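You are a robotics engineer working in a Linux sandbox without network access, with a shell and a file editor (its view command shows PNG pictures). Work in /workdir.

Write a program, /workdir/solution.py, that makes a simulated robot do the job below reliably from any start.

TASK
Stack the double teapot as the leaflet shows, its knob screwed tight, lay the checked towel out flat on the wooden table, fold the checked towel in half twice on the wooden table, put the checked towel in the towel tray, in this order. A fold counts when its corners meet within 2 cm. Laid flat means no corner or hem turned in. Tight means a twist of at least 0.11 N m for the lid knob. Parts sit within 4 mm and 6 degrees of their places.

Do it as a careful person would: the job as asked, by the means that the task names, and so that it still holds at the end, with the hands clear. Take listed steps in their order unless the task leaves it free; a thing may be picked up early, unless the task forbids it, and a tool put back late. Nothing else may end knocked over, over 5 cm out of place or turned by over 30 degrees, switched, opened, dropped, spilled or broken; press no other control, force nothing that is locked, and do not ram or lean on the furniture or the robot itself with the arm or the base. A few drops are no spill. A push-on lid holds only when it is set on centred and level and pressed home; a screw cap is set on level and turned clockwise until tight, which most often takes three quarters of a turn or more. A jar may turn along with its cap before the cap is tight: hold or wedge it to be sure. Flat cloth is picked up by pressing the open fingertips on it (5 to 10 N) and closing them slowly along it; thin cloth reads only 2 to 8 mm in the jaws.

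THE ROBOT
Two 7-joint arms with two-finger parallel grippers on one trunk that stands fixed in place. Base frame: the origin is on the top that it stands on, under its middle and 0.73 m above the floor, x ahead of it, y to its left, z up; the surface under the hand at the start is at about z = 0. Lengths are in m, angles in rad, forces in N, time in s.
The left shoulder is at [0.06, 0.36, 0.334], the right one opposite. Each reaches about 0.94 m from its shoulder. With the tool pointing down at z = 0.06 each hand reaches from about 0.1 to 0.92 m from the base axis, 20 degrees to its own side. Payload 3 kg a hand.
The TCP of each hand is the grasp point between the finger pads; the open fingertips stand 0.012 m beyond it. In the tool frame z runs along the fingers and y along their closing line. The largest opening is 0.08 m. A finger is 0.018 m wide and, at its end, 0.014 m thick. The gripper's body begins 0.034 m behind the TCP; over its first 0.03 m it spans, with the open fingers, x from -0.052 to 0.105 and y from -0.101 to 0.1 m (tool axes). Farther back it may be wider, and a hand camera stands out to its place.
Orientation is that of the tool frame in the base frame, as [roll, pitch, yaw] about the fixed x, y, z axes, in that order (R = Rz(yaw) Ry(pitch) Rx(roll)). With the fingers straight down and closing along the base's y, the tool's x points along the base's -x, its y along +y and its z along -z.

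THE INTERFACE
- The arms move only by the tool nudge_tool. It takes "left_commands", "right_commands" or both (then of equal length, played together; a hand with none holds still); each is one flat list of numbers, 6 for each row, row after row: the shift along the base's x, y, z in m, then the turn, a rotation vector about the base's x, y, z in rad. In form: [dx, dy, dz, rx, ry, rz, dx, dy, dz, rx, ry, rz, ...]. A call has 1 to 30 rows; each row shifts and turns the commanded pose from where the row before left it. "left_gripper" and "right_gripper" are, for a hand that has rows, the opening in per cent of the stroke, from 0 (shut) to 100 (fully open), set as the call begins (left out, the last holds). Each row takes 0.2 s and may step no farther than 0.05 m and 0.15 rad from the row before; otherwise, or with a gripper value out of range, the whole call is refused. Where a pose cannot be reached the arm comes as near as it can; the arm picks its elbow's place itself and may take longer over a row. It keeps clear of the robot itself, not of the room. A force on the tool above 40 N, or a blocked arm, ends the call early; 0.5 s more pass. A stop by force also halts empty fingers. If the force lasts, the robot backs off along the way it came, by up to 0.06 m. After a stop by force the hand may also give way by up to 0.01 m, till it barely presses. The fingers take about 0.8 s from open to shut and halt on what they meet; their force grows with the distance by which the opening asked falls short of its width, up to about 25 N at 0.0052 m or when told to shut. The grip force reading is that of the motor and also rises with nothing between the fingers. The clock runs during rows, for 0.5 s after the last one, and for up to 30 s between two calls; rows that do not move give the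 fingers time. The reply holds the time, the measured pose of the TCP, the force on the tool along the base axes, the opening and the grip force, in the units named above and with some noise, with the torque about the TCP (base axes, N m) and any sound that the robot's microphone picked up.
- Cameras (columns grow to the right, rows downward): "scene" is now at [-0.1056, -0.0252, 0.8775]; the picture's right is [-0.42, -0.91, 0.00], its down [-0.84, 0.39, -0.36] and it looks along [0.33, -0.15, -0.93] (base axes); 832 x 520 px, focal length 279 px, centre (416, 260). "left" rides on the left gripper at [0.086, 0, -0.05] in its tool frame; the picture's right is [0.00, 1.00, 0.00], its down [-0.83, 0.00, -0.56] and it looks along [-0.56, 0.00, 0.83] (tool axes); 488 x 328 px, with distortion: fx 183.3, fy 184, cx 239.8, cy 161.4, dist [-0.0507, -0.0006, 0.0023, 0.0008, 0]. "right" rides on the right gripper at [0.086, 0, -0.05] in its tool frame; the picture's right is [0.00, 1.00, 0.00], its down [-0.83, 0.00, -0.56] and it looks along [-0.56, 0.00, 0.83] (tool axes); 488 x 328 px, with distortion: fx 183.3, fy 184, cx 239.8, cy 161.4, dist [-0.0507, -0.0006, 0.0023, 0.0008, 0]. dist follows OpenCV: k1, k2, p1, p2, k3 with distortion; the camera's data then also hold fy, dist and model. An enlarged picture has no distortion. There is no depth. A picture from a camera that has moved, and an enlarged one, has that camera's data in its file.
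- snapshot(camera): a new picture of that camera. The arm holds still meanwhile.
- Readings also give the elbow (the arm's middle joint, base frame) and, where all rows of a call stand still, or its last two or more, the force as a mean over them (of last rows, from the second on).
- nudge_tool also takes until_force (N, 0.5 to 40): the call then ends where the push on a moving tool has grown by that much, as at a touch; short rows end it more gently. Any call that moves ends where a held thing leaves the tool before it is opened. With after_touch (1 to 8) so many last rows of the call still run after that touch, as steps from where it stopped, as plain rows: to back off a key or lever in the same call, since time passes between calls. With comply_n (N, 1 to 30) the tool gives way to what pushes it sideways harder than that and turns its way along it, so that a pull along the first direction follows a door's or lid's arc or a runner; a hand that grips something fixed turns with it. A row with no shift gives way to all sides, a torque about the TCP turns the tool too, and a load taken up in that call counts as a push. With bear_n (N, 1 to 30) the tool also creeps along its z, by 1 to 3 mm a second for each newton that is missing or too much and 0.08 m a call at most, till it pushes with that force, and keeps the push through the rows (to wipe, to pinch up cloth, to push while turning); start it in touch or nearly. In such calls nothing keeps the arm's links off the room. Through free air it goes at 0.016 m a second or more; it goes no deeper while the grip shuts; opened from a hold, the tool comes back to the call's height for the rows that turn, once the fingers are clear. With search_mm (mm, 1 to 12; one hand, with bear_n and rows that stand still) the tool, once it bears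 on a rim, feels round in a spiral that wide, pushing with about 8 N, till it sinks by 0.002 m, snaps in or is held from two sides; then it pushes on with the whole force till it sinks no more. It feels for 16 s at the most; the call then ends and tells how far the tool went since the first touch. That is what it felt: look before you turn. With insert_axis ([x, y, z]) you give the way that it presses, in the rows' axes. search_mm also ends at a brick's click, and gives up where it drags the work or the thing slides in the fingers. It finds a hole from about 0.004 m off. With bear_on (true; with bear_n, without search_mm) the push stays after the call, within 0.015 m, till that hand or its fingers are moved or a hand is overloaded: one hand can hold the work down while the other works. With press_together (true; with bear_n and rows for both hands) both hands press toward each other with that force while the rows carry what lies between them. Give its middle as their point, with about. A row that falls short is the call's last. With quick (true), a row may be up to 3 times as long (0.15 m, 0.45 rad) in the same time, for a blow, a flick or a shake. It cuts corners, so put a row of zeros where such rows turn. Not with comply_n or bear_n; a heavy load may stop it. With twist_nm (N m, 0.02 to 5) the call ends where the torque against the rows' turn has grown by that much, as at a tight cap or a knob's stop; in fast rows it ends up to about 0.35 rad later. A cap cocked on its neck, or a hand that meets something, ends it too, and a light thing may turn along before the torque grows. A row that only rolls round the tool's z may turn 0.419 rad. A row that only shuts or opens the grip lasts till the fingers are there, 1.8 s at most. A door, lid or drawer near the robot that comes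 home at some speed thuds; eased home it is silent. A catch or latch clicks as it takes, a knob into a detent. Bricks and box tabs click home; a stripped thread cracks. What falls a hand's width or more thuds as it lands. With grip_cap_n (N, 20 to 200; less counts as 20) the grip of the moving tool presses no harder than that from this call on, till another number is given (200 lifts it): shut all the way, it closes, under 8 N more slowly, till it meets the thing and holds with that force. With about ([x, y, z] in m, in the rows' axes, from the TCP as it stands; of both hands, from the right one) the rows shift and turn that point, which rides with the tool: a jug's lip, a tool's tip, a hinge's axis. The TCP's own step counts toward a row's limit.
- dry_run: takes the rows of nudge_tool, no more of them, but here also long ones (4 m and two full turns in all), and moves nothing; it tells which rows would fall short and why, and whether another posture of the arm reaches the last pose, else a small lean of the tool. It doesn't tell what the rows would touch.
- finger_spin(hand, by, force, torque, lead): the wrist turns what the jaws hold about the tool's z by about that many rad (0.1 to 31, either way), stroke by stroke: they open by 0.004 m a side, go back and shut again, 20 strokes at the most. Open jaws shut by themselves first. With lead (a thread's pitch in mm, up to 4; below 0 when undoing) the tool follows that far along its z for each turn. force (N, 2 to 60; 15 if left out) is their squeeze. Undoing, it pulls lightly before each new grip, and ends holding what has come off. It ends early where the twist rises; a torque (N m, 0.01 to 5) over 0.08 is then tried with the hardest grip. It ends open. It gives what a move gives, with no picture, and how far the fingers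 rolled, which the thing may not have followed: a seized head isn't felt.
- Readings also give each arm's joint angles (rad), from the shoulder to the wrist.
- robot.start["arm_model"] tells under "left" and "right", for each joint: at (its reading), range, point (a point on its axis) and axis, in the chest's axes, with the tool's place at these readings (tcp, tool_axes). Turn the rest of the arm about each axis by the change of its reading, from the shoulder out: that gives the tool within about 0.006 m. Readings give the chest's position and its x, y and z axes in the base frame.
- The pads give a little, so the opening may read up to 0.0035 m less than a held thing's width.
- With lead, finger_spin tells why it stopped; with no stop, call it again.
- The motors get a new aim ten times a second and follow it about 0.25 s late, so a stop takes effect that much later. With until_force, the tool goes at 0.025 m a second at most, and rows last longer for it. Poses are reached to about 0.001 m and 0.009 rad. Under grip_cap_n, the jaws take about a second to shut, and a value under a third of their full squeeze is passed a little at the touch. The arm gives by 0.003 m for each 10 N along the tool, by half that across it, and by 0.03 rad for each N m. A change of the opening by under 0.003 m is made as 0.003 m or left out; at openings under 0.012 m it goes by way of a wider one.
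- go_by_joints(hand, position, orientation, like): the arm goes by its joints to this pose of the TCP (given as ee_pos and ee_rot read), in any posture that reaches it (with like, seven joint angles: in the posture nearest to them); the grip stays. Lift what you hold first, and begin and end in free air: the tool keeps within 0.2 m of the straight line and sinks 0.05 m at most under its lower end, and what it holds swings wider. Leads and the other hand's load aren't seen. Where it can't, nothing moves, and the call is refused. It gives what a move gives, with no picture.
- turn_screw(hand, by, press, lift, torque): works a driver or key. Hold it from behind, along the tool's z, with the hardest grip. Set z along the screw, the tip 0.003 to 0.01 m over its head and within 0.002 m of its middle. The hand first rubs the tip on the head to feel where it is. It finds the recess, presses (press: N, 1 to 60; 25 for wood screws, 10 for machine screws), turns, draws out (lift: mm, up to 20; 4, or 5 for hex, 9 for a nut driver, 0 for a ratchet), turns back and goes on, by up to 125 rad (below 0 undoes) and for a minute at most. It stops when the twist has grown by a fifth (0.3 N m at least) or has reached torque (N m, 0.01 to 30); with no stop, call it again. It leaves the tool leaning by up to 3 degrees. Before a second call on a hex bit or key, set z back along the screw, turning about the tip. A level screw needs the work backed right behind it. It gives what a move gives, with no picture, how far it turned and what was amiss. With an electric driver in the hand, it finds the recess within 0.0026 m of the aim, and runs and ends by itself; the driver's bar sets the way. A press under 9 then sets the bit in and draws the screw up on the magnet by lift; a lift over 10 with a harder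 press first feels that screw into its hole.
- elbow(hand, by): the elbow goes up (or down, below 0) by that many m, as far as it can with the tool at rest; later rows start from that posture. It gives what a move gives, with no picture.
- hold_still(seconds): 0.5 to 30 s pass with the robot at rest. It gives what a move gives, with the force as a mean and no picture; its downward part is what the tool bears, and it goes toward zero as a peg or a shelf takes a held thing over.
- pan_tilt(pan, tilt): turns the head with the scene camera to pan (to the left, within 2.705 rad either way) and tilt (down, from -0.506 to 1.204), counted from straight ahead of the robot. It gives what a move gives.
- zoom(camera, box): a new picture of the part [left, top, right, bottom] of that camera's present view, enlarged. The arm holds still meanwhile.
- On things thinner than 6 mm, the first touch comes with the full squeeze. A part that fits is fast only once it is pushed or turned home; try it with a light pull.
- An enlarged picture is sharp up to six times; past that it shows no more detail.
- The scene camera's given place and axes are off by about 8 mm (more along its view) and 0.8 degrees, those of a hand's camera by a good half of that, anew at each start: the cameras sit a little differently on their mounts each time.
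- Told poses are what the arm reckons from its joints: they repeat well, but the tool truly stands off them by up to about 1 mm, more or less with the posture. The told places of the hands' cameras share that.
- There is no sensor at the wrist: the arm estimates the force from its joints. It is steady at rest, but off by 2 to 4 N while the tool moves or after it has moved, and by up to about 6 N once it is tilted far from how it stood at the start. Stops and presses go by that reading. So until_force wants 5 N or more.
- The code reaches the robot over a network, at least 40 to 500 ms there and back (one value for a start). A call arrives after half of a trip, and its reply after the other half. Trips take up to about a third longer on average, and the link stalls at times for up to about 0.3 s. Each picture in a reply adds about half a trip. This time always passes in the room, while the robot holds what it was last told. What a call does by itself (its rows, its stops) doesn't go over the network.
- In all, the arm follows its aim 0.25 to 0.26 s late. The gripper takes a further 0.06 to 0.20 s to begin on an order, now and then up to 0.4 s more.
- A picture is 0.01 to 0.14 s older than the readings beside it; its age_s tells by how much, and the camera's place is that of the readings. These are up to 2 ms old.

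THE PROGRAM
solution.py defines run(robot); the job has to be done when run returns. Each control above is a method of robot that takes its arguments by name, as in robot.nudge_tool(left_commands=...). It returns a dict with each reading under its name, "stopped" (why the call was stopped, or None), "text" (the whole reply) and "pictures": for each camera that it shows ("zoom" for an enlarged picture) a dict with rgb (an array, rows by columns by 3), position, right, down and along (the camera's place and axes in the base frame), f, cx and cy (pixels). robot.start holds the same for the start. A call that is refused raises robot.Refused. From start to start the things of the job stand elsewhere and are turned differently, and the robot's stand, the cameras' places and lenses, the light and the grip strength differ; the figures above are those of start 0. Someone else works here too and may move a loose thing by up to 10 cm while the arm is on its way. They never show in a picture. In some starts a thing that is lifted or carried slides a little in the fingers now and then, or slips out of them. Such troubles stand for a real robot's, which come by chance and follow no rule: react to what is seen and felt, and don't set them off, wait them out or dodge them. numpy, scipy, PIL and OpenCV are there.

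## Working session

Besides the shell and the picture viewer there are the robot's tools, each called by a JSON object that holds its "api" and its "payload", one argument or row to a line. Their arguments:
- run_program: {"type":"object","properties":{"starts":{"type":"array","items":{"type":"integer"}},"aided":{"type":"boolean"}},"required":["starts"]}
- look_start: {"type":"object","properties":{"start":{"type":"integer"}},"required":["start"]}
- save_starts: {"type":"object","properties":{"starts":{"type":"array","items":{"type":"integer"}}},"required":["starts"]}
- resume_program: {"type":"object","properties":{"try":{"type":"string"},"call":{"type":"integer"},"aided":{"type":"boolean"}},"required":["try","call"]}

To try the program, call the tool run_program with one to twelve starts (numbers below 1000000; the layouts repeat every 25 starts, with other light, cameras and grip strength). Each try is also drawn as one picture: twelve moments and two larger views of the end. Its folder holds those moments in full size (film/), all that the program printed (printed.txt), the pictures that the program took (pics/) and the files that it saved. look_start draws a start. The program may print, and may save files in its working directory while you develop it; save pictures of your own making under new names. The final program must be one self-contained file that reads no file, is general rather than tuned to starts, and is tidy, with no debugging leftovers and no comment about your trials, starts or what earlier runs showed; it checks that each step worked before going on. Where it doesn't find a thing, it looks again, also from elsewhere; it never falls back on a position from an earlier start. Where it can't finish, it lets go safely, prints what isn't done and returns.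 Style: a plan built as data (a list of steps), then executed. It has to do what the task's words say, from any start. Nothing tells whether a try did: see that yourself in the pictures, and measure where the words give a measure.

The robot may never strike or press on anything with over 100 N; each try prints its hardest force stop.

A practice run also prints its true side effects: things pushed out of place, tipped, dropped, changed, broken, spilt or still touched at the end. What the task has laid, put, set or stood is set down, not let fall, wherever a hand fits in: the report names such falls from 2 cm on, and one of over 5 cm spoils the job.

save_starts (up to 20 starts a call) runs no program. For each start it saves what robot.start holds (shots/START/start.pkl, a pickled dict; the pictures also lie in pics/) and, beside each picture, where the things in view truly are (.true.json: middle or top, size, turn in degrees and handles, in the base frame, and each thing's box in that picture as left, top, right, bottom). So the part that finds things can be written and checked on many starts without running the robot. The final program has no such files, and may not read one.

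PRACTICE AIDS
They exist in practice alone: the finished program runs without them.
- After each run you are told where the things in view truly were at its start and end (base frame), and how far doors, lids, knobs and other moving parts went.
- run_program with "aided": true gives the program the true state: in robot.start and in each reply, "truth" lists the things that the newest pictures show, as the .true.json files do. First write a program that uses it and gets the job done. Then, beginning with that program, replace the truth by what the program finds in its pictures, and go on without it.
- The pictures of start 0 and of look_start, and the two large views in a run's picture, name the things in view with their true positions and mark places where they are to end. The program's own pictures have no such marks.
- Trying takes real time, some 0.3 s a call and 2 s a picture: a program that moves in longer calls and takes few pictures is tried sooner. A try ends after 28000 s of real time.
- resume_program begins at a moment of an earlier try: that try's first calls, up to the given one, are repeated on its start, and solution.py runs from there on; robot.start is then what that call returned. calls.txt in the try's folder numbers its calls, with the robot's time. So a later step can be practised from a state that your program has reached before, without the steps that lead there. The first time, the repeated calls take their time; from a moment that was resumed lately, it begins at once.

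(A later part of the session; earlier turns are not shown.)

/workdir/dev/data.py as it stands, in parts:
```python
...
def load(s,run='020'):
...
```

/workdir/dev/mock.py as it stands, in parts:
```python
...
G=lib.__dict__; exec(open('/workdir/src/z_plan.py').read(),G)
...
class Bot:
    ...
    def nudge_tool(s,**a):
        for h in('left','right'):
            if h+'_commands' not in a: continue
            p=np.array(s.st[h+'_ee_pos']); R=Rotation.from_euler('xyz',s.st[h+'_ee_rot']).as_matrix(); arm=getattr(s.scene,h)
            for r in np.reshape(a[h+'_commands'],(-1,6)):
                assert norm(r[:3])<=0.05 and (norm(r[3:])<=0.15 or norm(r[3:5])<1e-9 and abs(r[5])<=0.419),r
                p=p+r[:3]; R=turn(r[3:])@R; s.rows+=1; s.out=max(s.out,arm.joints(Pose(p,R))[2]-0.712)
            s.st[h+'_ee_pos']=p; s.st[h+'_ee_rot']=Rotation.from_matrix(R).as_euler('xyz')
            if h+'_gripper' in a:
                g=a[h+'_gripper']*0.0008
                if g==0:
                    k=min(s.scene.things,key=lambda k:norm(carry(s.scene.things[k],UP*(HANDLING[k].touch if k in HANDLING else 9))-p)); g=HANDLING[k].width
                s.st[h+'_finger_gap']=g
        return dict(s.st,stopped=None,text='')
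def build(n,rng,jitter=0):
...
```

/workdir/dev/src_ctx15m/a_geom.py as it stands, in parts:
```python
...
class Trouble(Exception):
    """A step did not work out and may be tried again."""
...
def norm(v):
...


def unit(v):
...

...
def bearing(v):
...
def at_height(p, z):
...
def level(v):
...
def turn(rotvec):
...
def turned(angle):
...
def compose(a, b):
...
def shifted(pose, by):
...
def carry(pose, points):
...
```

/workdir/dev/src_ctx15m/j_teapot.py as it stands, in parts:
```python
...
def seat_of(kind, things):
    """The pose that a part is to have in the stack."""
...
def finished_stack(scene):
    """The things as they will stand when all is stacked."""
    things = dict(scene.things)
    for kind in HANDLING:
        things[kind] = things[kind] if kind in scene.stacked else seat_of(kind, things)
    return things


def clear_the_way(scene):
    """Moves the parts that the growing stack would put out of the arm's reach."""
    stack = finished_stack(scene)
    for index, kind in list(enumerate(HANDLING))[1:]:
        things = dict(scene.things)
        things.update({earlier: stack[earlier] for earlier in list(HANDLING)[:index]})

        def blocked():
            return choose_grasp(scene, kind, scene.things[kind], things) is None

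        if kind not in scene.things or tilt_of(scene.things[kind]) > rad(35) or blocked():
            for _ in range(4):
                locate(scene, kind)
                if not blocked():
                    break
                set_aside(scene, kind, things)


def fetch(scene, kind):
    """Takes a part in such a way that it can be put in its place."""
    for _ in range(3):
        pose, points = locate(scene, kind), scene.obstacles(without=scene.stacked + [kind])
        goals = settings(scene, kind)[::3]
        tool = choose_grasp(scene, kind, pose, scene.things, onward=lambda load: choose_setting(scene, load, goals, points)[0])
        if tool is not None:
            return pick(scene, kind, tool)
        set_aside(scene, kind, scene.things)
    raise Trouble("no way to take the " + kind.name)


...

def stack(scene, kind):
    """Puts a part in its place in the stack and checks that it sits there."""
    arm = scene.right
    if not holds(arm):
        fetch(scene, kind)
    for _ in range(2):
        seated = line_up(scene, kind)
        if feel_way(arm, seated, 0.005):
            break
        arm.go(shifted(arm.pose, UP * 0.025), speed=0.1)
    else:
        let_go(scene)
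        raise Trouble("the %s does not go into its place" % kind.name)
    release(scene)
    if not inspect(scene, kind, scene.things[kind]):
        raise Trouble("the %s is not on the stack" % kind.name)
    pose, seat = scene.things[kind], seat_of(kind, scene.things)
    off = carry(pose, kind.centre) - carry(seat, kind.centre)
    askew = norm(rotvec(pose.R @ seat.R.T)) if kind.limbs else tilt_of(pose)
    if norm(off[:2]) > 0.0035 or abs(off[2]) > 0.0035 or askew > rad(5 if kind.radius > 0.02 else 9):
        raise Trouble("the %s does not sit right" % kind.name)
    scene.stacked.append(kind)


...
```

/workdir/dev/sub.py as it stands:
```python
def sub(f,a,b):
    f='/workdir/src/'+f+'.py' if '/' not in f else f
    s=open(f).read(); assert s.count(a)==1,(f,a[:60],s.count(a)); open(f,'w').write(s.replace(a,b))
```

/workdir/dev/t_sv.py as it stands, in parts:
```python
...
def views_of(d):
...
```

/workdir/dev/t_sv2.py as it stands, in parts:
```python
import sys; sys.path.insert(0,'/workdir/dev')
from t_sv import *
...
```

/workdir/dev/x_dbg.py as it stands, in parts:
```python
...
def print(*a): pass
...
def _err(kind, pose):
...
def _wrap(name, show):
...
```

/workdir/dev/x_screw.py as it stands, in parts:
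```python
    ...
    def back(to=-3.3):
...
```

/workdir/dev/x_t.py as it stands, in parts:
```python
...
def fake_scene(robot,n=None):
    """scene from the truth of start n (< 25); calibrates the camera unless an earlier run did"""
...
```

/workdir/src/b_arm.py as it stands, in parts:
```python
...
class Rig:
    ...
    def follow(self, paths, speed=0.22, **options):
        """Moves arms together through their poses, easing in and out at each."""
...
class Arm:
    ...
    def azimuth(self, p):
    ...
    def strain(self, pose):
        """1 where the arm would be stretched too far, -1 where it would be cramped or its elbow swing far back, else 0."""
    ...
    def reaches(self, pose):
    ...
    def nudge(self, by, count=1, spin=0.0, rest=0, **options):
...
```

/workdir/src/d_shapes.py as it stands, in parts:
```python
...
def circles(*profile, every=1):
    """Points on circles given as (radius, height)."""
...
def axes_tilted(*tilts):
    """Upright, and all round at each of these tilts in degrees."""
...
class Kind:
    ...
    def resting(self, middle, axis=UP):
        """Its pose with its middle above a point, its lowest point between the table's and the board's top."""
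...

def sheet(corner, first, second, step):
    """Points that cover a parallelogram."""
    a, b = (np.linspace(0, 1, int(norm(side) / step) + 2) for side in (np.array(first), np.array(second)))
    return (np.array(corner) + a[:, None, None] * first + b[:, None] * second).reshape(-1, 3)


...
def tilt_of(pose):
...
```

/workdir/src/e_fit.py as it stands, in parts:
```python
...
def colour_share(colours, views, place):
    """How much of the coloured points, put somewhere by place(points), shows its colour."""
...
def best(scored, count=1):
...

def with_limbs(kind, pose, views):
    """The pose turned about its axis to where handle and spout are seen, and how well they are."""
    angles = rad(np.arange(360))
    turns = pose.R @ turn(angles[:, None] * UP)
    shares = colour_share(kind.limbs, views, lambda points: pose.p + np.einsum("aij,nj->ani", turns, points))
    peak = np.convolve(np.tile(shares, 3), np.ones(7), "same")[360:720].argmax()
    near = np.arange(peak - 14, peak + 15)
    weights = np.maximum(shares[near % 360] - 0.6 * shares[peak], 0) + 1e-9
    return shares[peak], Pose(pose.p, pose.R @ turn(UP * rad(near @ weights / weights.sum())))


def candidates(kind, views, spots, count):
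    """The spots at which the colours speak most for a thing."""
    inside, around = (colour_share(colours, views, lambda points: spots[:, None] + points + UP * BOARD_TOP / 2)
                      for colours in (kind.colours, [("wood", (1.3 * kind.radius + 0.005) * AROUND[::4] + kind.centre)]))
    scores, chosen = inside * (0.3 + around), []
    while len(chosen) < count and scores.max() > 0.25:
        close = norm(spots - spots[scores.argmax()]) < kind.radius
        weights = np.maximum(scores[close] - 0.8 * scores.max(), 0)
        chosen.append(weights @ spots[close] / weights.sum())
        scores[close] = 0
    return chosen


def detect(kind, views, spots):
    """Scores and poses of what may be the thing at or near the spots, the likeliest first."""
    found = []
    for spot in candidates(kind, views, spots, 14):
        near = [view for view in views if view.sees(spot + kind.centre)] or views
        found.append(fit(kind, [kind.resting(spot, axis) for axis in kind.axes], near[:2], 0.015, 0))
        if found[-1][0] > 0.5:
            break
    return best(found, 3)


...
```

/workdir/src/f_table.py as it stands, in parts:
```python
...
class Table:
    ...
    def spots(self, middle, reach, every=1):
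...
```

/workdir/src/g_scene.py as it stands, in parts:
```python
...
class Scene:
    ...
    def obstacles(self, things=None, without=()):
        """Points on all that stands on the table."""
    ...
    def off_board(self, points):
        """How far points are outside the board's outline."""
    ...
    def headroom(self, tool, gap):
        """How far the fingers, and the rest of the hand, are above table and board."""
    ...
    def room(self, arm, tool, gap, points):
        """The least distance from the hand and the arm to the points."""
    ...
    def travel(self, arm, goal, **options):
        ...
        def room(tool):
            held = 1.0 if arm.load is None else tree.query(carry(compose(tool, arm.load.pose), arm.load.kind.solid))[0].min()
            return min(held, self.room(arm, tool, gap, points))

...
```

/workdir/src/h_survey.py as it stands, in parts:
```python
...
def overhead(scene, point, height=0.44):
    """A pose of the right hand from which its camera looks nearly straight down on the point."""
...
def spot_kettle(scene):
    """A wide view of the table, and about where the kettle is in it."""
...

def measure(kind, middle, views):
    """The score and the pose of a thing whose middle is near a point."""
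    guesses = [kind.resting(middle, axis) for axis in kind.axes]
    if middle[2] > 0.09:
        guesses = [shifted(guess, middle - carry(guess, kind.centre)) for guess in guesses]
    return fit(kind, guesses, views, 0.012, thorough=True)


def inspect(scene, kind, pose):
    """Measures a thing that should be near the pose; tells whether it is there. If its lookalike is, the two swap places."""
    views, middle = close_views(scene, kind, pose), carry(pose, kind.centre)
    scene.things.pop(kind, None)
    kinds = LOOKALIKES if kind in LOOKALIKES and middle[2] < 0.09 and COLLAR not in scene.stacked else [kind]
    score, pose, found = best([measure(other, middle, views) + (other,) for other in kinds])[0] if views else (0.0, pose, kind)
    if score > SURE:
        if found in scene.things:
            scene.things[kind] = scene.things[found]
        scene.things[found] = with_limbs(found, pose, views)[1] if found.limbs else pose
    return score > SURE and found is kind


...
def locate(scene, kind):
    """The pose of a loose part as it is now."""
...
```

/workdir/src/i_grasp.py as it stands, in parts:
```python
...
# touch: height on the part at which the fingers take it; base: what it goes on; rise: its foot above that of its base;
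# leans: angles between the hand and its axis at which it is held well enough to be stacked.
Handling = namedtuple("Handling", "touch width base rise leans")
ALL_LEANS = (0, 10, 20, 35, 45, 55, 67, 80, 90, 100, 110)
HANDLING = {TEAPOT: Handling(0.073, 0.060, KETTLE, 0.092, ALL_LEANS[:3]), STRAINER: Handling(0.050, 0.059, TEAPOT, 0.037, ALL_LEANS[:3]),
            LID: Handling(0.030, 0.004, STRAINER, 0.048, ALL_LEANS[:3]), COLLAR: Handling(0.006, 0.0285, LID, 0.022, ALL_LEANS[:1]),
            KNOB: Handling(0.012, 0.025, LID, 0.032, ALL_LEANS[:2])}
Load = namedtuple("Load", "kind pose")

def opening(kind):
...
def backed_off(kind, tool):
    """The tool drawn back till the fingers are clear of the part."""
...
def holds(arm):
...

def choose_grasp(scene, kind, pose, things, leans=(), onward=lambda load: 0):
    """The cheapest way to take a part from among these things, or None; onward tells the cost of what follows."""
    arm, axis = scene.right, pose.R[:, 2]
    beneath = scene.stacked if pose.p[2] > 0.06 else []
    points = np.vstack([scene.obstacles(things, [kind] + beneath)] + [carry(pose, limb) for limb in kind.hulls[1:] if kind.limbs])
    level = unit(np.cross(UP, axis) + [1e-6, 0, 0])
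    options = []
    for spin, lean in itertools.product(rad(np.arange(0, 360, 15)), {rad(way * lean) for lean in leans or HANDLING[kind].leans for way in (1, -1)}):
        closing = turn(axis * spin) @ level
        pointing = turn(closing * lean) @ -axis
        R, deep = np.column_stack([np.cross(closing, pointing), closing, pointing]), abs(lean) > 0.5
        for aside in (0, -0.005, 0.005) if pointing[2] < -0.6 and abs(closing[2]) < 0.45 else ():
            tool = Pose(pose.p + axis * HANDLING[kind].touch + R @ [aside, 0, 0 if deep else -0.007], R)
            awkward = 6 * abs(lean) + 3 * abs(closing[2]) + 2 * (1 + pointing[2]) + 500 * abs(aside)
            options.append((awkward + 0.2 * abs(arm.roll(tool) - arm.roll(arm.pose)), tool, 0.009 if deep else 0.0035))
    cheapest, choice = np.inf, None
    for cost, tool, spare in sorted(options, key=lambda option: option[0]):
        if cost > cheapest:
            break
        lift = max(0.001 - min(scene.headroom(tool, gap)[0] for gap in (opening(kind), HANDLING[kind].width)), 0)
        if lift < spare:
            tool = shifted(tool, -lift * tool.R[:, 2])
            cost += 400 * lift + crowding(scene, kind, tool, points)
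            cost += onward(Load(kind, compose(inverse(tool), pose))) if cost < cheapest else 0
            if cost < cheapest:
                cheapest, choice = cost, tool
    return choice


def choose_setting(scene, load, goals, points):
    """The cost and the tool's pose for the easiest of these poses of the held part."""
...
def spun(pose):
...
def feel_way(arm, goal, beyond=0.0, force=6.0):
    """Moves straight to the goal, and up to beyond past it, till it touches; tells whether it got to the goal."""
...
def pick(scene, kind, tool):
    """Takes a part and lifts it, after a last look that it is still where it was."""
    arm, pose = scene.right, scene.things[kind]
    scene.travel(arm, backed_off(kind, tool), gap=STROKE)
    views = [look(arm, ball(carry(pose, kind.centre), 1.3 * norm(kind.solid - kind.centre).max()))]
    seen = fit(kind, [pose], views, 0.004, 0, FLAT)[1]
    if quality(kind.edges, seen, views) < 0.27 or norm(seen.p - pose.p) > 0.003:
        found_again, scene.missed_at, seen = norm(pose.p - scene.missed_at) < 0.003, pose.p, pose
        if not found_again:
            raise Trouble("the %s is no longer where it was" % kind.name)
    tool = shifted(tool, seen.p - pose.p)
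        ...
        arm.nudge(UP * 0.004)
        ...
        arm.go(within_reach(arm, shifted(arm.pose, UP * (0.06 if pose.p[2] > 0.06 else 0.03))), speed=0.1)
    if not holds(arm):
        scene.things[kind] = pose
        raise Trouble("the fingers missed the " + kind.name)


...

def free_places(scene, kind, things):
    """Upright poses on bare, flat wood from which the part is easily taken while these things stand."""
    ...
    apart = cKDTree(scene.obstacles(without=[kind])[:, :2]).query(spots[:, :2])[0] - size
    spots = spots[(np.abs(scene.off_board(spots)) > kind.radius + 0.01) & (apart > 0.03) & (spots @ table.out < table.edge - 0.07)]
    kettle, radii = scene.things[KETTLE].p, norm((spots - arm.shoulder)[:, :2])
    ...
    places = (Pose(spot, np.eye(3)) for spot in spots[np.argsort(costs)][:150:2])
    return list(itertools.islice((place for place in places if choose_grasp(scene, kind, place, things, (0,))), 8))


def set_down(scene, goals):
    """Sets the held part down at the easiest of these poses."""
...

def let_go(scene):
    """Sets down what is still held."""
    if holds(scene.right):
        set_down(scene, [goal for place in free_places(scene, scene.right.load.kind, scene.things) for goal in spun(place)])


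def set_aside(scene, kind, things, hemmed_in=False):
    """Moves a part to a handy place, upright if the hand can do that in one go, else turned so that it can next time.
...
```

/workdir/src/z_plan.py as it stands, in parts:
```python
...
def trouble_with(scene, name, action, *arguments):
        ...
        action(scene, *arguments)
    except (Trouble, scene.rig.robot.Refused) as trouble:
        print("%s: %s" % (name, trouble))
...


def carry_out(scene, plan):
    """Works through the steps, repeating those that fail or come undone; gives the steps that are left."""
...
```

View /workdir/pics/m0.png

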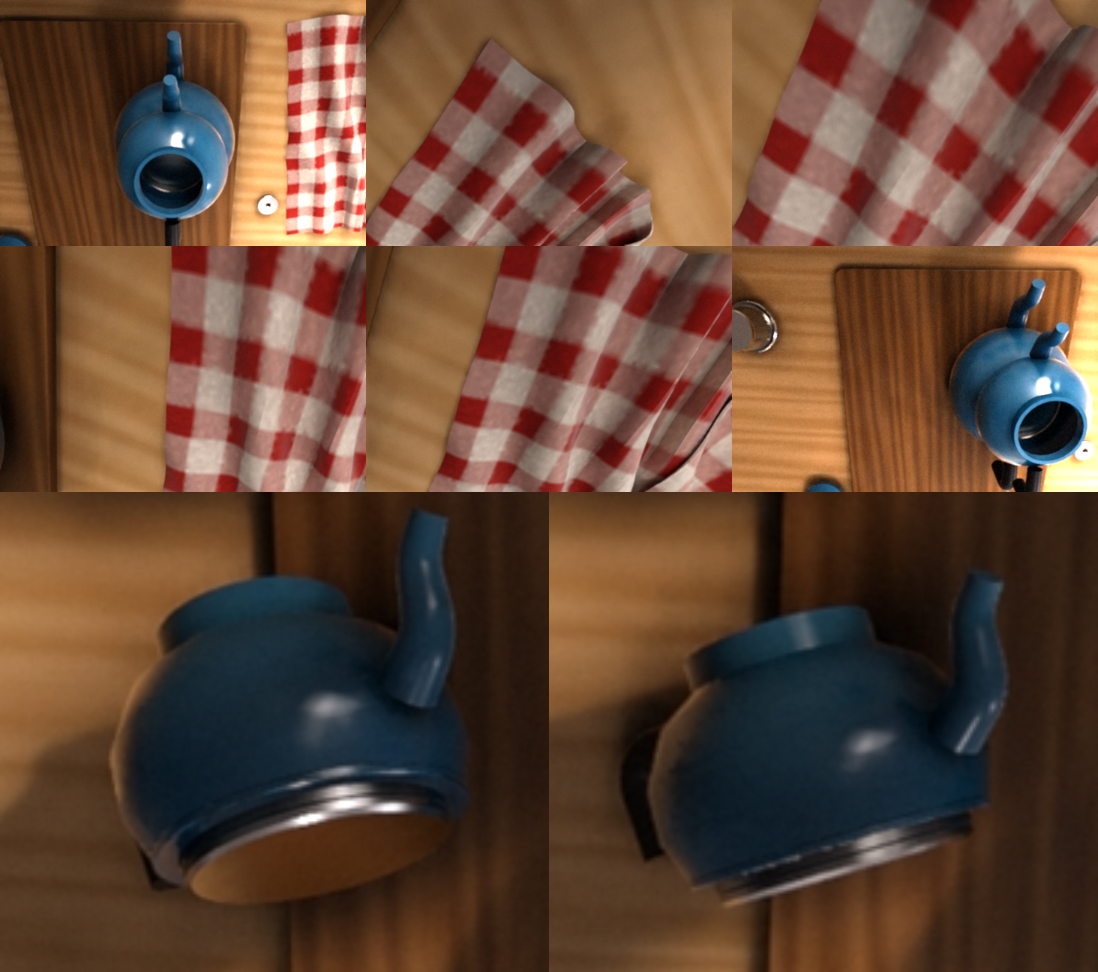

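```bash
cd /workdir && cp -r src dev/src_ctx17 && python - <<'E'
import sys; sys.path.insert(0,'/workdir/dev')
from sub import sub
sub('d_shapes','''

def sheet(corner,''','''

def turned_over(kind):
    """The pose that leads from a thing's own frame to that of its underside, and back."""
    return Pose(UP * kind.height, np.diag([1.0, -1, -1]))


def underside(kind, edges, colours, axes):
    """A thing that has fallen over, as a shape of its own whose top is the thing's foot."""
    over = turned_over(kind)
    return Kind(kind.name, [(count, carry(over, points)) for count, points in edges], [(name, carry(over, points)) for name, points in colours],
                [carry(over, hull) for hull in kind.hulls], axes)


UNDERSIDES = {
    TEAPOT: underside(TEAPOT, [(70, circles((47, 8), (51, 20), (53, 33), (52, 41), (49, 49), (43, 56), (36, 62))), (40, circles((30, 64), (30, 79))),
                               (20, circles((40, 0), (40, 8)))], [("blue", circles((30, 38), every=4))], axes_tilted(55, 70, 85, 100)),
    STRAINER: underside(STRAINER, [(50, circles((21, 0))), (30, circles((21, 0), (23, 44))), (50, circles((29.5, 46), (29.5, 55)))],
                        [("grey", circles((5, 0), (14, 0), every=8))], axes_tilted(8, 16))}


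def sheet(corner,''')
sub('e_fit','''def with_limbs(''','''def fit_resting(kind, middle, views, span, rise, thorough=False):
    """The score and the pose of a thing whose middle is near a point, however it may lie."""
    guesses = [kind.resting(middle, axis) for axis in kind.axes]
    if middle[2] > 0.09:
        return fit(kind, [shifted(guess, middle - carry(guess, kind.centre)) for guess in guesses], views, span, rise, thorough=thorough)
    found = [fit(kind, guesses, views, span, rise, thorough=thorough)]
    if kind in UNDERSIDES and found[0][0] < 0.5:
        score, pose = fit_resting(UNDERSIDES[kind], middle, views, span, rise, thorough)
        found.append((score - 0.04, compose(pose, turned_over(kind))))
    return best(found)[0]


def with_limbs(''')
sub('e_fit',"found.append(fit(kind, [kind.resting(spot, axis) for axis in kind.axes], near[:2], 0.015, 0))","found.append(fit_resting(kind, spot, near[:2], 0.015, 0))")
sub('e_fit',"""    scores, chosen = inside * (0.3 + around), []
""","""    cloth = colour_share([("check", 0.03 * AROUND[::4])], views, lambda points: spots[:, None] + points)
    scores, chosen = inside * (0.3 + around) * (1 - cloth), []
""")
sub('h_survey','''def measure(kind, middle, views):
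    """The score and the pose of a thing whose middle is near a point."""
    guesses = [kind.resting(middle, axis) for axis in kind.axes]
    if middle[2] > 0.09:
        guesses = [shifted(guess, middle - carry(guess, kind.centre)) for guess in guesses]
    return fit(kind, guesses, views, 0.012, thorough=True)


''','')
sub('h_survey',"measure(other, middle, views) + (other,)","fit_resting(other, middle, views, 0.012, 0.005, True) + (other,)")
sub('i_grasp','''# leans: angles between the hand and its axis at which it is held well enough to be stacked.
Handling = namedtuple("Handling", "touch width base rise leans")
ALL_LEANS = (0, 10, 20, 35, 45, 55, 67, 80, 90, 100, 110)
HANDLING = {TEAPOT: Handling(0.073, 0.060, KETTLE, 0.092, ALL_LEANS[:3]), STRAINER: Handling(0.050, 0.059, TEAPOT, 0.037, ALL_LEANS[:3]),
            LID: Handling(0.030, 0.004, STRAINER, 0.048, ALL_LEANS[:3]), COLLAR: Handling(0.006, 0.0285, LID, 0.022, ALL_LEANS[:1]),
            KNOB: Handling(0.012, 0.025, LID, 0.032, ALL_LEANS[:2])}
''','''# neat, utmost: the largest angles in degrees between the hand and its axis at which it is stacked, and at which it is moved.
Handling = namedtuple("Handling", "touch width base rise neat utmost")
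HANDLING = {TEAPOT: Handling(0.073, 0.060, KETTLE, 0.092, 20, 62), STRAINER: Handling(0.050, 0.059, TEAPOT, 0.037, 20, 110),
            LID: Handling(0.030, 0.004, STRAINER, 0.048, 20, 110), COLLAR: Handling(0.006, 0.0285, LID, 0.022, 0, 110),
            KNOB: Handling(0.012, 0.025, LID, 0.032, 10, 110), UNDERSIDES[STRAINER]: Handling(0.046, 0.0428, None, 0, 0, 62)}
STACK = [TEAPOT, STRAINER, LID, COLLAR, KNOB]
LEANS = (0, 10, 20, 35, 45, 55, 62, 70, 80, 90, 100, 110)
''')
sub('i_grasp',"def choose_grasp(scene, kind, pose, things, leans=(), onward=lambda load: 0):","def choose_grasp(scene, kind, pose, things, most_lean, onward=lambda load: 0):")
sub('i_grasp',"for lean in leans or HANDLING[kind].leans for way in (1, -1)}","for lean in LEANS if lean <= most_lean for way in (1, -1)}")
sub('i_grasp',"if pointing[2] < -0.6 and","if pointing[2] < -0.55 and")
sub('i_grasp',"choose_grasp(scene, kind, place, things, (0,))","choose_grasp(scene, kind, place, things, 0)")
s=open('/workdir/src/i_grasp.py').read()
a=s.index('def set_aside(')
s=s[:a]+'''def lying_at(kind, place, R):
    return Pose(at_height(place.p - R @ kind.centre, place.p[2] - (kind.solid @ R[2]).min()), R)


def move_part(scene, kind, goals_for):
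    """Takes a part and sets it down in one of the poses that are given for the way it is held; tells whether the arm can."""
    points, costs = scene.obstacles(without=[kind]), {}

    def onward(load):
        key = tuple(load.pose.R[:, 2].round(2))
        if key not in costs:
            costs[key] = choose_setting(scene, load, goals_for(load), points)[0]
        return costs[key]

    tool = choose_grasp(scene, kind, scene.things[kind], scene.things, HANDLING[kind].utmost, onward)
    if tool is not None:
        pick(scene, kind, tool)
        set_down(scene, goals_for(scene.right.load))
    return tool is not None


def lay_on_side(scene, kind, places):
    """Takes a part that stands upside down by its foot and lays it on its side; tells whether the arm can."""
    twin, over = UNDERSIDES[kind], turned_over(kind)

    def goals_for(load):
        spin = np.pi / 2 - bearing(load.pose.R[1])
        return [lying_at(twin, place, turned(yaw) @ turn([0, way * rad(100), 0]) @ turned(spin))
                for place, yaw, way in itertools.product(places[:4], rad(np.arange(0, 360, 30)), (1, -1))]

    scene.things[twin] = compose(scene.things.pop(kind), over)
    try:
        return move_part(scene, twin, goals_for)
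    finally:
        if twin in scene.things:
            scene.things[kind] = compose(scene.things.pop(twin), over)


def set_aside(scene, kind, things, hemmed_in=False):
    """Moves a part to a handy place, upright if the hand can do that in one go, else turned so that it can next time.
    If it cannot be taken at all, its nearest neighbour is moved."""
    pose, places = scene.things[kind], free_places(scene, kind, things)
    upright = [goal for place in places for goal in spun(place)]
    lying = [lying_at(kind, place, turned(scene.right.azimuth(place.p) + np.pi + aside - bearing(pose.R[:, 2])) @ pose.R)
             for place, aside in itertools.product(places, (0, -0.8, 0.8))]
    if kind is STRAINER and tilt_of(pose) > rad(135):
        moved = lay_on_side(scene, kind, places)
    else:
        moved = move_part(scene, kind, lambda load: upright) or move_part(scene, kind, lambda load: lying)
    if moved:
        return
    others = [other for other in scene.things if other is not kind and other not in scene.stacked and norm(scene.things[other].p - pose.p) < 0.2]
    if hemmed_in or not others:
        raise Trouble("no way to take the " + kind.name)
    neighbour = min(others, key=lambda other: norm(scene.things[other].p - pose.p) - other.radius)
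    locate(scene, neighbour)
    set_aside(scene, neighbour, things, True)


'''
open('/workdir/src/i_grasp.py','w').write(s)
sub('j_teapot',"    for kind in HANDLING:\n","    for kind in STACK:\n")
sub('j_teapot',"list(enumerate(HANDLING))[1:]","list(enumerate(STACK))[1:]")
sub('j_teapot',"list(HANDLING)[:index]","STACK[:index]")
sub('j_teapot',"choose_grasp(scene, kind, scene.things[kind], things) is None","choose_grasp(scene, kind, scene.things[kind], things, HANDLING[kind].neat) is None")
sub('j_teapot',"""    stack = finished_stack(scene)
""","""    let_go(scene)
    stack = finished_stack(scene)
""")
sub('j_teapot',"""    for _ in range(3):
        pose, points""","""    let_go(scene)
    for _ in range(5):
        pose, points""")
sub('j_teapot',"scene.things, onward=lambda load:","scene.things, HANDLING[kind].neat, lambda load:")
sub('j_teapot',"""    if not holds(arm):
        fetch(scene, kind)""","""    if not holds(arm) or arm.load.kind is not kind:
        fetch(scene, kind)""")
sub('j_teapot',"if feel_way(arm, seated, 0.005):","if feel_way(arm, seated, 0.005) or feel_round(arm, seated):")
sub('j_teapot','''def stack(scene, kind):''','''def feel_round(arm, seated):
    """Feels for the opening with a part that has come down on its rim; tells whether it went in."""
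    with contextlib.suppress(Trouble):
        arm.nudge(0 * UP, 2, bear_n=6, search_mm=5, insert_axis=[0, 0, -1])
    return holds(arm) and arm.pose.p[2] < seated.p[2] + 0.003


def stack(scene, kind):''')
sub('g_scene','''            held = 1.0 if arm.load is None else tree.query(carry(compose(tool, arm.load.pose), arm.load.kind.solid))[0].min()
            return min(held, self.room(arm, tool, gap, points))''','''            if arm.load is None:
                return self.room(arm, tool, gap, points)
            held = carry(compose(tool, arm.load.pose), arm.load.kind.solid)
            return min(tree.query(held)[0].min(), held[:, 2].min() + 0.002, self.room(arm, tool, gap, points))''')
sub('z_plan',"except (Trouble, scene.rig.robot.Refused) as trouble:","except (Trouble, scene.rig.robot.Refused, ValueError, LookupError) as trouble:")
E
cat > dev/t_sv3.py <<'E'
import sys; sys.path.insert(0,'/workdir/dev')
from t_sv import *
from multiprocessing import Pool
def job(a):
    run,n,kind,near=a; kind=globals()[kind]; v=dict(views_of('/workdir/runs/'+run))[n](); t=time.time()
    g=GRID.reshape(-1,3); f=detect(kind,[v],g[norm(g-[*near,0])<0.2])
    return run,n,[(round(float(s),2),carry(p,kind.centre).round(3).tolist(),round(np.degrees(tilt_of(p))),round(np.degrees(bearing(p.R[:,2])))) for s,p in f],'%.0fs'%(time.time()-t)
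J=[('175_start118',n,'TEAPOT',(.72,-.52)) for n in(138,141,147)]+[('171_start124',int(f[-12:-9]),'STRAINER',(.35,-.7)) for f in sorted(glob.glob('/workdir/runs/171_start124/pics/*_zoom.png')) if 86<=int(f[-12:-9])<=125]
with Pool(4) as P:
    for r in P.map(job,J):
        if r[2]: print(*r)
E
nproc; OMP_NUM_THREADS=1 python dev/t_sv3.py
```

```text
2
175_start118 138 [(0.48, [0.685, -0.496, 0.058], 126, -112), (0.21, [0.589, -0.343, 0.044], 3, 158), (0.16, [0.627, -0.485, 0.085], 128, 15)] 9s
175_start118 141 [(0.41, [0.686, -0.496, 0.058], 126, -113), (0.29, [0.586, -0.351, 0.053], 14, 125), (0.13, [0.568, -0.397, 0.048], 19, 59)] 11s
175_start118 147 [(0.3, [0.687, -0.495, 0.048], 125, -109), (0.28, [0.594, -0.369, 0.057], 82, -70), (0.2, [0.54, -0.627, 0.084], 89, -146)] 19s
171_start124 87 [(0.44, [0.305, -0.828, 0.034], 177, -80), (0.32, [0.304, -0.817, 0.04], 155, -82), (0.32, [0.294, -0.82, 0.037], 21, 51)] 14s
171_start124 89 [(0.47, [0.305, -0.829, 0.032], 173, -70), (0.28, [0.299, -0.815, 0.044], 163, -54), (0.2, [0.31, -0.825, 0.039], 164, 8)] 8s
171_start124 92 [(0.62, [0.306, -0.83, 0.028], 178, 10)] 2s
171_start124 94 [(0.58, [0.306, -0.83, 0.027], 178, 13)] 2s
171_start124 96 [(0.53, [0.305, -0.83, 0.03], 175, -58)] 3s
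171_start124 99 [(0.11, [0.537, -0.761, 0.049], 160, -1), (0.09, [0.535, -0.766, 0.036], 16, 85), (0.09, [0.413, -0.567, 0.031], 80, -80)] 8s
171_start124 106 [(0.16, [0.475, -0.562, 0.032], 81, 101), (0.13, [0.46, -0.546, 0.033], 6, -95), (0.09, [0.455, -0.564, 0.031], 81, 89)] 4s
171_start124 113 [(0.42, [0.307, -0.826, 0.033], 171, 16), (0.4, [0.302, -0.824, 0.037], 175, 62), (0.38, [0.179, -0.738, 0.034], 84, 1)] 17s
171_start124 115 [(0.47, [0.305, -0.83, 0.028], 180, -101), (0.23, [0.299, -0.821, 0.032], 3, -180), (0.21, [0.293, -0.822, 0.037], 15, 50)] 4s
171_start124 117 [(0.63, [0.305, -0.83, 0.029], 180, 22)] 3s
171_start124 120 [(0.66, [0.306, -0.829, 0.028], 178, 38)] 2s
171_start124 122 [(0.48, [0.306, -0.831, 0.027], 179, -95), (0.24, [0.293, -0.821, 0.043], 163, -47), (0.21, [0.292, -0.822, 0.038], 17, 51)] 6s
171_start124 124 [(0.17, [0.202, -0.554, 0.031], 77, 23), (0.12, [0.271, -0.522, 0.033], 75, 89), (0.11, [0.304, -0.538, 0.031], 80, 143)] 7s
```

```bash
cd /workdir && python - <<'E'
import sys; sys.path.insert(0,'/workdir/dev')
from sub import sub
sub('i_grasp','''# neat, utmost: the largest angles in degrees between the hand and its axis at which it is stacked, and at which it is moved.
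Handling = namedtuple("Handling", "touch width base rise neat utmost")
HANDLING = {TEAPOT: Handling(0.073, 0.060, KETTLE, 0.092, 20, 62), STRAINER: Handling(0.050, 0.059, TEAPOT, 0.037, 20, 110),
            LID: Handling(0.030, 0.004, STRAINER, 0.048, 20, 110), COLLAR: Handling(0.006, 0.0285, LID, 0.022, 0, 110),
            KNOB: Handling(0.012, 0.025, LID, 0.032, 10, 110), UNDERSIDES[STRAINER]: Handling(0.046, 0.0428, None, 0, 0, 62)}
''','''# lean: the largest angle in degrees between the hand and its axis at which it is held well enough to be stacked.
Handling = namedtuple("Handling", "touch width base rise lean")
HANDLING = {TEAPOT: Handling(0.073, 0.060, KETTLE, 0.092, 20), STRAINER: Handling(0.050, 0.059, TEAPOT, 0.037, 20),
            LID: Handling(0.030, 0.004, STRAINER, 0.048, 20), COLLAR: Handling(0.006, 0.0285, LID, 0.022, 0),
            KNOB: Handling(0.012, 0.025, LID, 0.032, 10), UNDERSIDES[STRAINER]: Handling(0.046, 0.0428, None, 0, 0)}
''')
sub('i_grasp',"HANDLING[kind].utmost","LEANS[-1]")
sub('i_grasp',"if pointing[2] < -0.55 and","if pointing[2] < -0.4 and")
sub('i_grasp',"""        lift = max(0.001 - min(scene.headroom(tool, gap)[0] for gap in (opening(kind), HANDLING[kind].width)), 0)
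""","""        under_fingers = min(scene.headroom(tool, gap)[0] for gap in (opening(kind), HANDLING[kind].width))
        under_palm = 0.034 + ((carry(pose, kind.hulls[0]) - tool.p) @ tool.R[:, 2]).min()
        lift = max(0.001 - under_fingers, 0.002 - under_palm, 0)
""")
sub('d_shapes',"axes_tilted(55, 70, 85, 100)","axes_tilted(50, 65, 85)")
s=open('src/j_teapot.py').read().replace('.neat','.lean'); open('src/j_teapot.py','w').write(s)
E
cat > dev/mock2.py <<'E'
import sys; sys.path.insert(0,'/workdir/dev')
from mock import *
import time
def m_gap(self,**a): pass
_nt=Bot.nudge_tool
kind=globals()[sys.argv[1]]; tilt=rad(float(sys.argv[2]))
for i,n in enumerate([18,0,24,3,7,20,2,11][:int(sys.argv[3])]):
    rng=np.random.default_rng(i); b,sc=build(n,rng); notes.clear(); t0=time.time()
    sc.rig.follow({sc.right:[overhead(sc,sc.things[KETTLE].p,0.25)]}); b.out=0
    try:
        if kind is STRAINER: G['stack'](sc,TEAPOT)
        notes.clear()
        d=sc.right.azimuth(sc.things[kind].p)+np.pi+(0,1,-1,1.6,-1.6,2.3,-2.3,3.1)[i]
        R=turned(d)@turn([0,tilt,0])@turned(rad(45)*(1,-1)[i%2]); p=carry(sc.things[kind],kind.centre)
        if kind is TEAPOT:
            u=level(p-sc.things[KETTLE].p); p=p+0.03*u
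        sc.things[kind]=lying_at(kind,Pose(at_height(p,0.01*(sc.off_board(p[None])[0]<0)),None),R)
        G['stack'](sc,kind)
    except Trouble as t: notes.append('TROUBLE '+str(t))
    print(n,*notes,'rows',b.rows,'out %.3f'%b.out,'%.0fs'%(time.time()-t0),flush=True)
E
export OMP_NUM_THREADS=1; (timeout 280 python dev/mock2.py TEAPOT 124 8 > /tmp/m1.txt 2>&1 &) ; timeout 280 python dev/mock2.py STRAINER 180 6; sleep 5; cat /tmp/m1.txt; grep -n "def fake_scene" -A16 dev/x_t.py | cut -c1-240
```

```text
18 li0/0 TROUBLE no way to take the strainer rows 138 out 0.000 8s
0 li0/0 li0/0 li0/0 li0/0 li0/0 TROUBLE no way to take the strainer rows 228 out 0.000 35s
24 TROUBLE no way to take the strainer rows 61 out 0.000 5s
3 TROUBLE no way to take the collar rows 97 out 0.000 5s
7 TROUBLE no way to take the strainer rows 82 out 0.000 4s
20 li10/10 TROUBLE no way to take the strainer rows 127 out 0.000 12s
18 TROUBLE no way to take the teapot rows 18 out 0.000 1s
0 st10/10 kn0/0 TROUBLE no way to take the teapot rows 165 out 0.000 9s
24 st10/10 st0/0 st0/0 st0/0 st0/0 TROUBLE no way to take the teapot rows 213 out 0.000 17s
3 st10/10 TROUBLE no way to take the teapot rows 81 out 0.000 4s
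7 st20/20 TROUBLE no way to take the teapot rows 93 out 0.000 5s
20 TROUBLE no way to take the teapot rows 16 out 0.000 1s
2 TROUBLE no way to take the teapot rows 18 out 0.000 1s
11 TROUBLE no way to take the teapot rows 18 out 0.000 1s
26:def fake_scene(robot,n=None):
27-    """scene from the truth of start n (< 25); calibrates the camera unless an earlier run did"""
28-    n=which(robot) if n is None else n; w=_W[n%25]; sc=Scene(robot); sc.n=n; P=lambda k,z=0,a=0:Pose(at_height(w[k],z),turned(rad(w[k][2]+a)))
29-    tb=sc.table=Table.__new__(Table); f=rad(w['table'][2]-90); tb.facing=f; tb.out,tb.along=heading(f),heading(f-np.pi/2); tb.edge=P('table').p@tb.out+0.402
30-    sc.board=P('board',0,-90); l=P('leaflet',0,-90); sc.leaflet=shifted(l,l.R@[0.0965,0,0]); sc.tray=P('tray'); k=P('kettle',BOARD_TOP); sc.things[KETTLE]=shifted(k,0.0017*k.R[:,0])
31-    if n in _M: sc.right.mount,sc.right.wood=np.array(_M[n][0]),np.array(_M[n][1])
32-    else:
33-        sc.travel(sc.left,PARKED,gap=STROKE); sc.travel(sc.right,overhead(sc,in_lane(sc,0.25,0)),gap=STROKE); look(sc.right); calibrate(sc)
34-        __import__('json').dump([sc.right.mount.tolist(),sc.right.wood.tolist()],open('mount.json','w'))
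35-        sc.right.go(within_reach(sc.right,Pose(at_height(sc.right.pose.p,0.3),sc.right.pose.R)))
36-    for kind in HANDLING: sc.things[kind]=seat_of(kind,sc.things)
37-    sc.towel=in_lane(sc,0.2,0); return sc
38-def tiny(sc,at=None,r=0.2):
39-    P=getattr(sc,'cam',None) or sc.rig.call('snapshot',camera='scene')['pictures']['scene']; sc.cam=P
40-    d=(sc.towel if at is None else at)-np.array(P['position']); z=d@P['along']; u=P['f']*(d@P['right'])/z+P['cx']; v=P['f']*(d@P['down'])/z+P['cy']; r=P['f']*r/z
41-    sc.rig.call('zoom',camera='scene',box=[int(x) for x in (max(u-1.6*r,0),max(v-r,0),u+1.6*r,v+r)]); return truth()
42-def resumed(robot,back=0.14):
```

```bash
cd /workdir && sed -i 's/for kind in HANDLING: sc.things/for kind in STACK: sc.things/' dev/x_t.py && cat > dev/mock3.py <<'E'
import sys; sys.path.insert(0,'/workdir/dev')
from mock import *
import collections
def why(sc,kind,pose):
    arm=sc.right; axis=pose.R[:,2]; lv=unit(np.cross(UP,axis)+[1e-6,0,0]); C=collections.Counter()
    pts=sc.obstacles(without=[kind]); limbs=np.vstack([-UP]+[carry(pose,l) for l in kind.hulls[1:] if kind.limbs])
    for spin,lean in itertools.product(rad(np.arange(0,360,15)),{rad(w*l) for l in LEANS for w in(1,-1)}):
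        c=turn(axis*spin)@lv; p=turn(c*lean)@-axis; R=np.column_stack([np.cross(c,p),c,p])
        if not(p[2]<-0.4 and abs(c[2])<0.45): continue
        tool=Pose(pose.p+axis*HANDLING[kind].touch,R); k=int(round(np.degrees(abs(lean))))
        uf=min(sc.headroom(tool,g)[0] for g in(opening(kind),HANDLING[kind].width)); up=0.034+((carry(pose,kind.hulls[0])-tool.p)@p).min(); lift=max(.001-uf,.002-up,0); tool=shifted(tool,-lift*p)
        C[k,'fing' if .001-uf>.009 else 'palm' if lift>.009 else 'strain%d'%arm.strain(backed_off(kind,tool)) if arm.strain(backed_off(kind,tool)) or arm.strain(tool) else 'roll' if not arm.reaches(tool) else 'head' if sc.headroom(tool,0.08)[1]<0 else 'limb' if sc.room(arm,tool,opening(kind),limbs)<-.001 else 'obst' if sc.room(arm,tool,opening(kind),pts)<-.001 else 'ok']+=1
    print(sorted((k,v) for k,v in C.items() if k[1]!='palm'))
b,sc=build(18,np.random.default_rng(0)); sc.rig.follow({sc.right:[overhead(sc,sc.things[KETTLE].p,0.25)]})
for spin in(45,-45,135,-135):
    R=turned(rad(-112))@turn([0,rad(126),0])@turned(rad(spin)); pose=Pose(np.array([.686,-.496,.058])-R@TEAPOT.centre,R); print(spin,carry(pose,TEAPOT.solid)[:,2].min()); why(sc,TEAPOT,pose)
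tw=UNDERSIDES[STRAINER]; del sc.things[STRAINER]; why(sc,tw,Pose(np.array([.75,-.56,0]),np.eye(3)))
E
python dev/mock3.py
```

```text
45 -0.002553886629575272
[((62, 'head'), 4), ((62, 'limb'), 2), ((70, 'head'), 7), ((70, 'limb'), 3)]
-45 -0.002553886629575272
[((62, 'head'), 4), ((62, 'limb'), 2), ((70, 'head'), 7), ((70, 'limb'), 3)]
135 -0.008416015303025215
[((62, 'head'), 4), ((62, 'limb'), 2), ((70, 'head'), 7), ((70, 'limb'), 2), ((70, 'obst'), 1)]
-135 -0.008416015303025215
[((62, 'head'), 4), ((62, 'limb'), 1), ((62, 'obst'), 1), ((70, 'head'), 7), ((70, 'limb'), 2), ((70, 'obst'), 1)]
[((0, 'obst'), 21), ((0, 'roll'), 3), ((10, 'obst'), 40), ((10, 'ok'), 2), ((10, 'roll'), 6), ((20, 'obst'), 32), ((20, 'ok'), 4), ((20, 'roll'), 6), ((20, 'strain1'), 6), ((35, 'head'), 8), ((35, 'obst'), 19), ((35, 'roll'), 3), ((35, 'strain1'), 18), ((45, 'head'), 15), ((45, 'obst'), 12), ((45, 'roll'), 3), ((45, 'strain1'), 18), ((55, 'head'), 13), ((55, 'obst'), 10), ((55, 'roll'), 3), ((55, 'strain1'), 22), ((62, 'head'), 13), ((62, 'limb'), 5), ((62, 'obst'), 5), ((62, 'roll'), 3), ((62, 'strain1'), 22)]
```

```bash
cd /workdir && python - <<'E'
import sys; sys.path.insert(0,'/workdir/dev')
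from sub import sub
sub('i_grasp',"way * rad(100)","way * rad(78)")
sub('i_grasp',"def free_places(scene, kind, things):","def free_places(scene, kind, things, shun=-UP):")
sub('i_grasp',"(apart > 0.03) & (spots @ table.out < table.edge - 0.07)]","(apart > 0.03) & (spots @ table.out < table.edge - 0.07) & (norm(spots - shun) > 0.2)]")
s=open('/workdir/src/i_grasp.py').read()
a=s.index('def set_aside(')
s=s[:a]+'''def move_to_handy_place(scene, kind, places):
    """Moves a part to one of the places, upright if the hand can do that in one go, else turned so that it can next time."""
    pose = scene.things[kind]
    if kind is STRAINER and tilt_of(pose) > rad(135):
        return lay_on_side(scene, kind, places)
    upright = [goal for place in places for goal in spun(place)]
    lying = [lying_at(kind, place, turned(scene.right.azimuth(place.p) + np.pi + aside - bearing(pose.R[:, 2])) @ pose.R)
             for place, aside in itertools.product(places, (0, -0.8, 0.8))]
    return move_part(scene, kind, lambda load: upright) or move_part(scene, kind, lambda load: lying)


def set_aside(scene, kind, things):
    """Moves a part to where it is easily taken while these things stand; if it is hemmed in, moves a neighbour instead."""
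    pose = scene.things[kind]
    if move_to_handy_place(scene, kind, free_places(scene, kind, things)):
        return
    gaps = {other: norm(place.p - pose.p) - other.radius for other, place in scene.things.items() if other is not kind and other not in scene.stacked}
    for other in sorted(gaps, key=gaps.get):
        if gaps[other] < 0.13:
            locate(scene, other)
            if move_to_handy_place(scene, other, free_places(scene, other, things, pose.p)):
                return
    raise Trouble("no way to take the " + kind.name)


'''
open('/workdir/src/i_grasp.py','w').write(s)
s=open('/workdir/dev/mock.py').read().replace("g=HANDLING[k].width\n","g=HANDLING[k].width\n"); 
E
export OMP_NUM_THREADS=1; (timeout 200 python dev/mock.py 3 18 21 15 20 23 0 7 > /tmp/m1.txt 2>&1 &) ; timeout 200 python dev/mock2.py STRAINER 180 6; sleep 1; cat /tmp/m1.txt
```

```text
18 st20/20 st80/22 st0/0 rows 264 out 0.000 8s
0 st20/20 st90/12 st80/22 st0/0 rows 356 out 0.000 15s
24 st20/20 st80/22 st0/0 rows 211 out 0.000 6s
3 st20/20 st90/19 st80/22 st0/0 rows 388 out 0.000 18s
7 st20/20 st80/27 st0/0 rows 239 out 0.000 10s
20 st20/20 st80/22 st0/0 rows 242 out 0.000 9s
3 co35/3 te0/1 st10/10 li10/11 co0/32 kn10/10 rows 390 out 0.000 9s
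18 st80/15 co0/0 te0/11 st0/0 li0/0 co0/0 kn0/0 rows 451 out 0.000 13s
21 te0/0 st0/0 li0/0 co0/0 kn0/0 rows 289 out 0.000 5s
15 co0/0 te0/0 st0/0 li10/6 co0/0 kn0/0 rows 340 out 0.000 9s
20 co10/10 te0/0 st0/14 li10/10 co0/0 kn10/10 rows 331 out 0.000 9s
23 co35/10 te0/0 st0/0 li10/10 co0/0 kn0/0 rows 344 out 0.000 9s
0 te0/0 st0/0 li0/0 co0/0 kn10/10 rows 263 out 0.000 5s
7 te0/17 st0/0 li0/0 co0/0 kn10/10 rows 288 out 0.000 5s
```

```bash
cd /workdir && cat > dev/x_e.py <<'E'
def run(robot):
    sc=fake_scene(robot,124); keep=sc.things[KETTLE]; sc.things={KETTLE:keep}; sc.things[TEAPOT]=seat_of(TEAPOT,sc.things); sc.stacked.append(TEAPOT)
    spot_kettle(sc)
    for k,p in ((LID,(.553,-.766)),(COLLAR,(.473,-.384)),(KNOB,(.588,-.655))): sc.things[k]=Pose(at_height(p,0),np.eye(3))
    sc.things[STRAINER]=Pose(np.array([.354,-.771,0]),np.eye(3))
    _wrap('pick',lambda r,s,k,t:'gap %.4f'%s.right.gap); _wrap('locate',lambda r,s,k:_err(k,r))
    carry_out(sc,PLAN[3:4]); log(_OK)
E
./mx dev/x_w.py
```

```text
(no output)
```

{"api": "resume_program", "payload": {
  "try": "171_start124",
  "call": 57,
  "aided": true
}}

```text
start 124: the program ran to its end; ended at 734 s after 251 calls; force stops 0; side effects: none; picture: runs/177_start124/film.png
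truly, at the start (base frame, m): enamel kettle middle [0.372, -0.518, 0.06], turned 0.0 degrees; enamel teapot middle [0.339, -0.67, 0.05], turned 0.0 degrees; tea strainer middle [0.354, -0.771, 0.028], turned 4.0 degrees; teapot lid middle [0.553, -0.766, 0.02], turned -89.0 degrees; knob collar middle [0.473, -0.384, 0.004], turned -20.0 degrees; lid knob middle [0.588, -0.655, 0.01], turned 145.0 degrees; checked towel middle [0.376, -0.235, 0.01], its own corners [[0.526, -0.348, 0.001], [0.495, -0.074, 0.001], [0.37, -0.24, 0.013], [0.24, -0.388, 0.002]], 60% lying open; wooden table top [0.21, -0.265, 0.0], turned 90.0 degrees; towel tray top [0.37, 0.083, 0.004], turned 96.0 degrees; teapot leaflet middle [0.112, -0.716, 0.133], turned 91.0 degrees; towel tray middle [0.37, 0.083, 0.015], turned 96.0 degrees
truly, at the end (base frame, m): enamel kettle middle [0.372, -0.518, 0.06], turned 0.0 degrees; enamel teapot middle [0.375, -0.519, 0.142], turned 1.0 degrees; teapot lid middle [0.553, -0.766, 0.02], turned -89.0 degrees; knob collar middle [0.473, -0.384, 0.004], turned -20.0 degrees; lid knob middle [0.588, -0.655, 0.01], turned 145.0 degrees; checked towel middle [0.376, -0.235, 0.01], its own corners [[0.526, -0.348, 0.001], [0.495, -0.074, 0.001], [0.37, -0.24, 0.013], [0.24, -0.388, 0.002]], 60% lying open; wooden table top [0.21, -0.265, 0.0], turned 90.0 degrees; towel tray top [0.37, 0.083, 0.004], turned 96.0 degrees; towel tray middle [0.37, 0.083, 0.015], turned 96.0 degrees; jar of coconut middle [0.495, 0.65, 0.033], turned 84.0 degrees; box of cocoa middle [0.38, 0.645, 0.031], turned 84.0 degrees; jar of pudding mix middle [0.515, 0.75, 0.033], turned 88.0 degrees; box of vanilla sugar middle [0.405, 0.75, 0.018], turned 88.0 degrees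; box of chocolate drops middle [0.31, 0.74, 0.019], turned 88.0 degrees
```

```bash
cd /workdir && cat runs/177_start124/log.txt
```

```text
221 TROUBLE put the strainer in th | the strainer is nowhere to be seen c3-47
343 TROUBLE put the strainer in th | the strainer is nowhere to be seen c51-95
473 TROUBLE put the strainer in th | the strainer is nowhere to be seen c99-147
602 TROUBLE put the strainer in th | the strainer is nowhere to be seen c151-199
730 TROUBLE put the strainer in th | the strainer is nowhere to be seen c201-249
734 []
```

```bash
cd /workdir; ls runs/177_start124/pics | grep png | head -30 | tr '\n' ' '; python - <<'E'
import cv2,numpy as np,glob
F=sorted(glob.glob('/workdir/runs/177_start124/pics/*_zoom.png'))[:16]
ims=[cv2.resize(cv2.imread(f),(276,186)) for f in F]
cv2.imwrite('/workdir/pics/m0.png',np.vstack([np.hstack(ims[i:i+4]) for i in range(0,16,4)]))
E
```

```text
076_zoom.png 079_zoom.png 081_zoom.png 084_zoom.png 086_zoom.png 088_zoom.png 092_zoom.png 094_zoom.png 097_zoom.png 099_zoom.png 103_zoom.png 106_zoom.png 108_zoom.png 111_zoom.png 113_zoom.png 115_zoom.png 117_zoom.png 120_zoom.png 123_zoom.png 125_zoom.png 127_zoom.png 129_zoom.png 136_zoom.png 139_zoom.png 141_zoom.png 143_zoom.png 145_zoom.png 148_zoom.png 150_zoom.png 153_zoom.png 
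```

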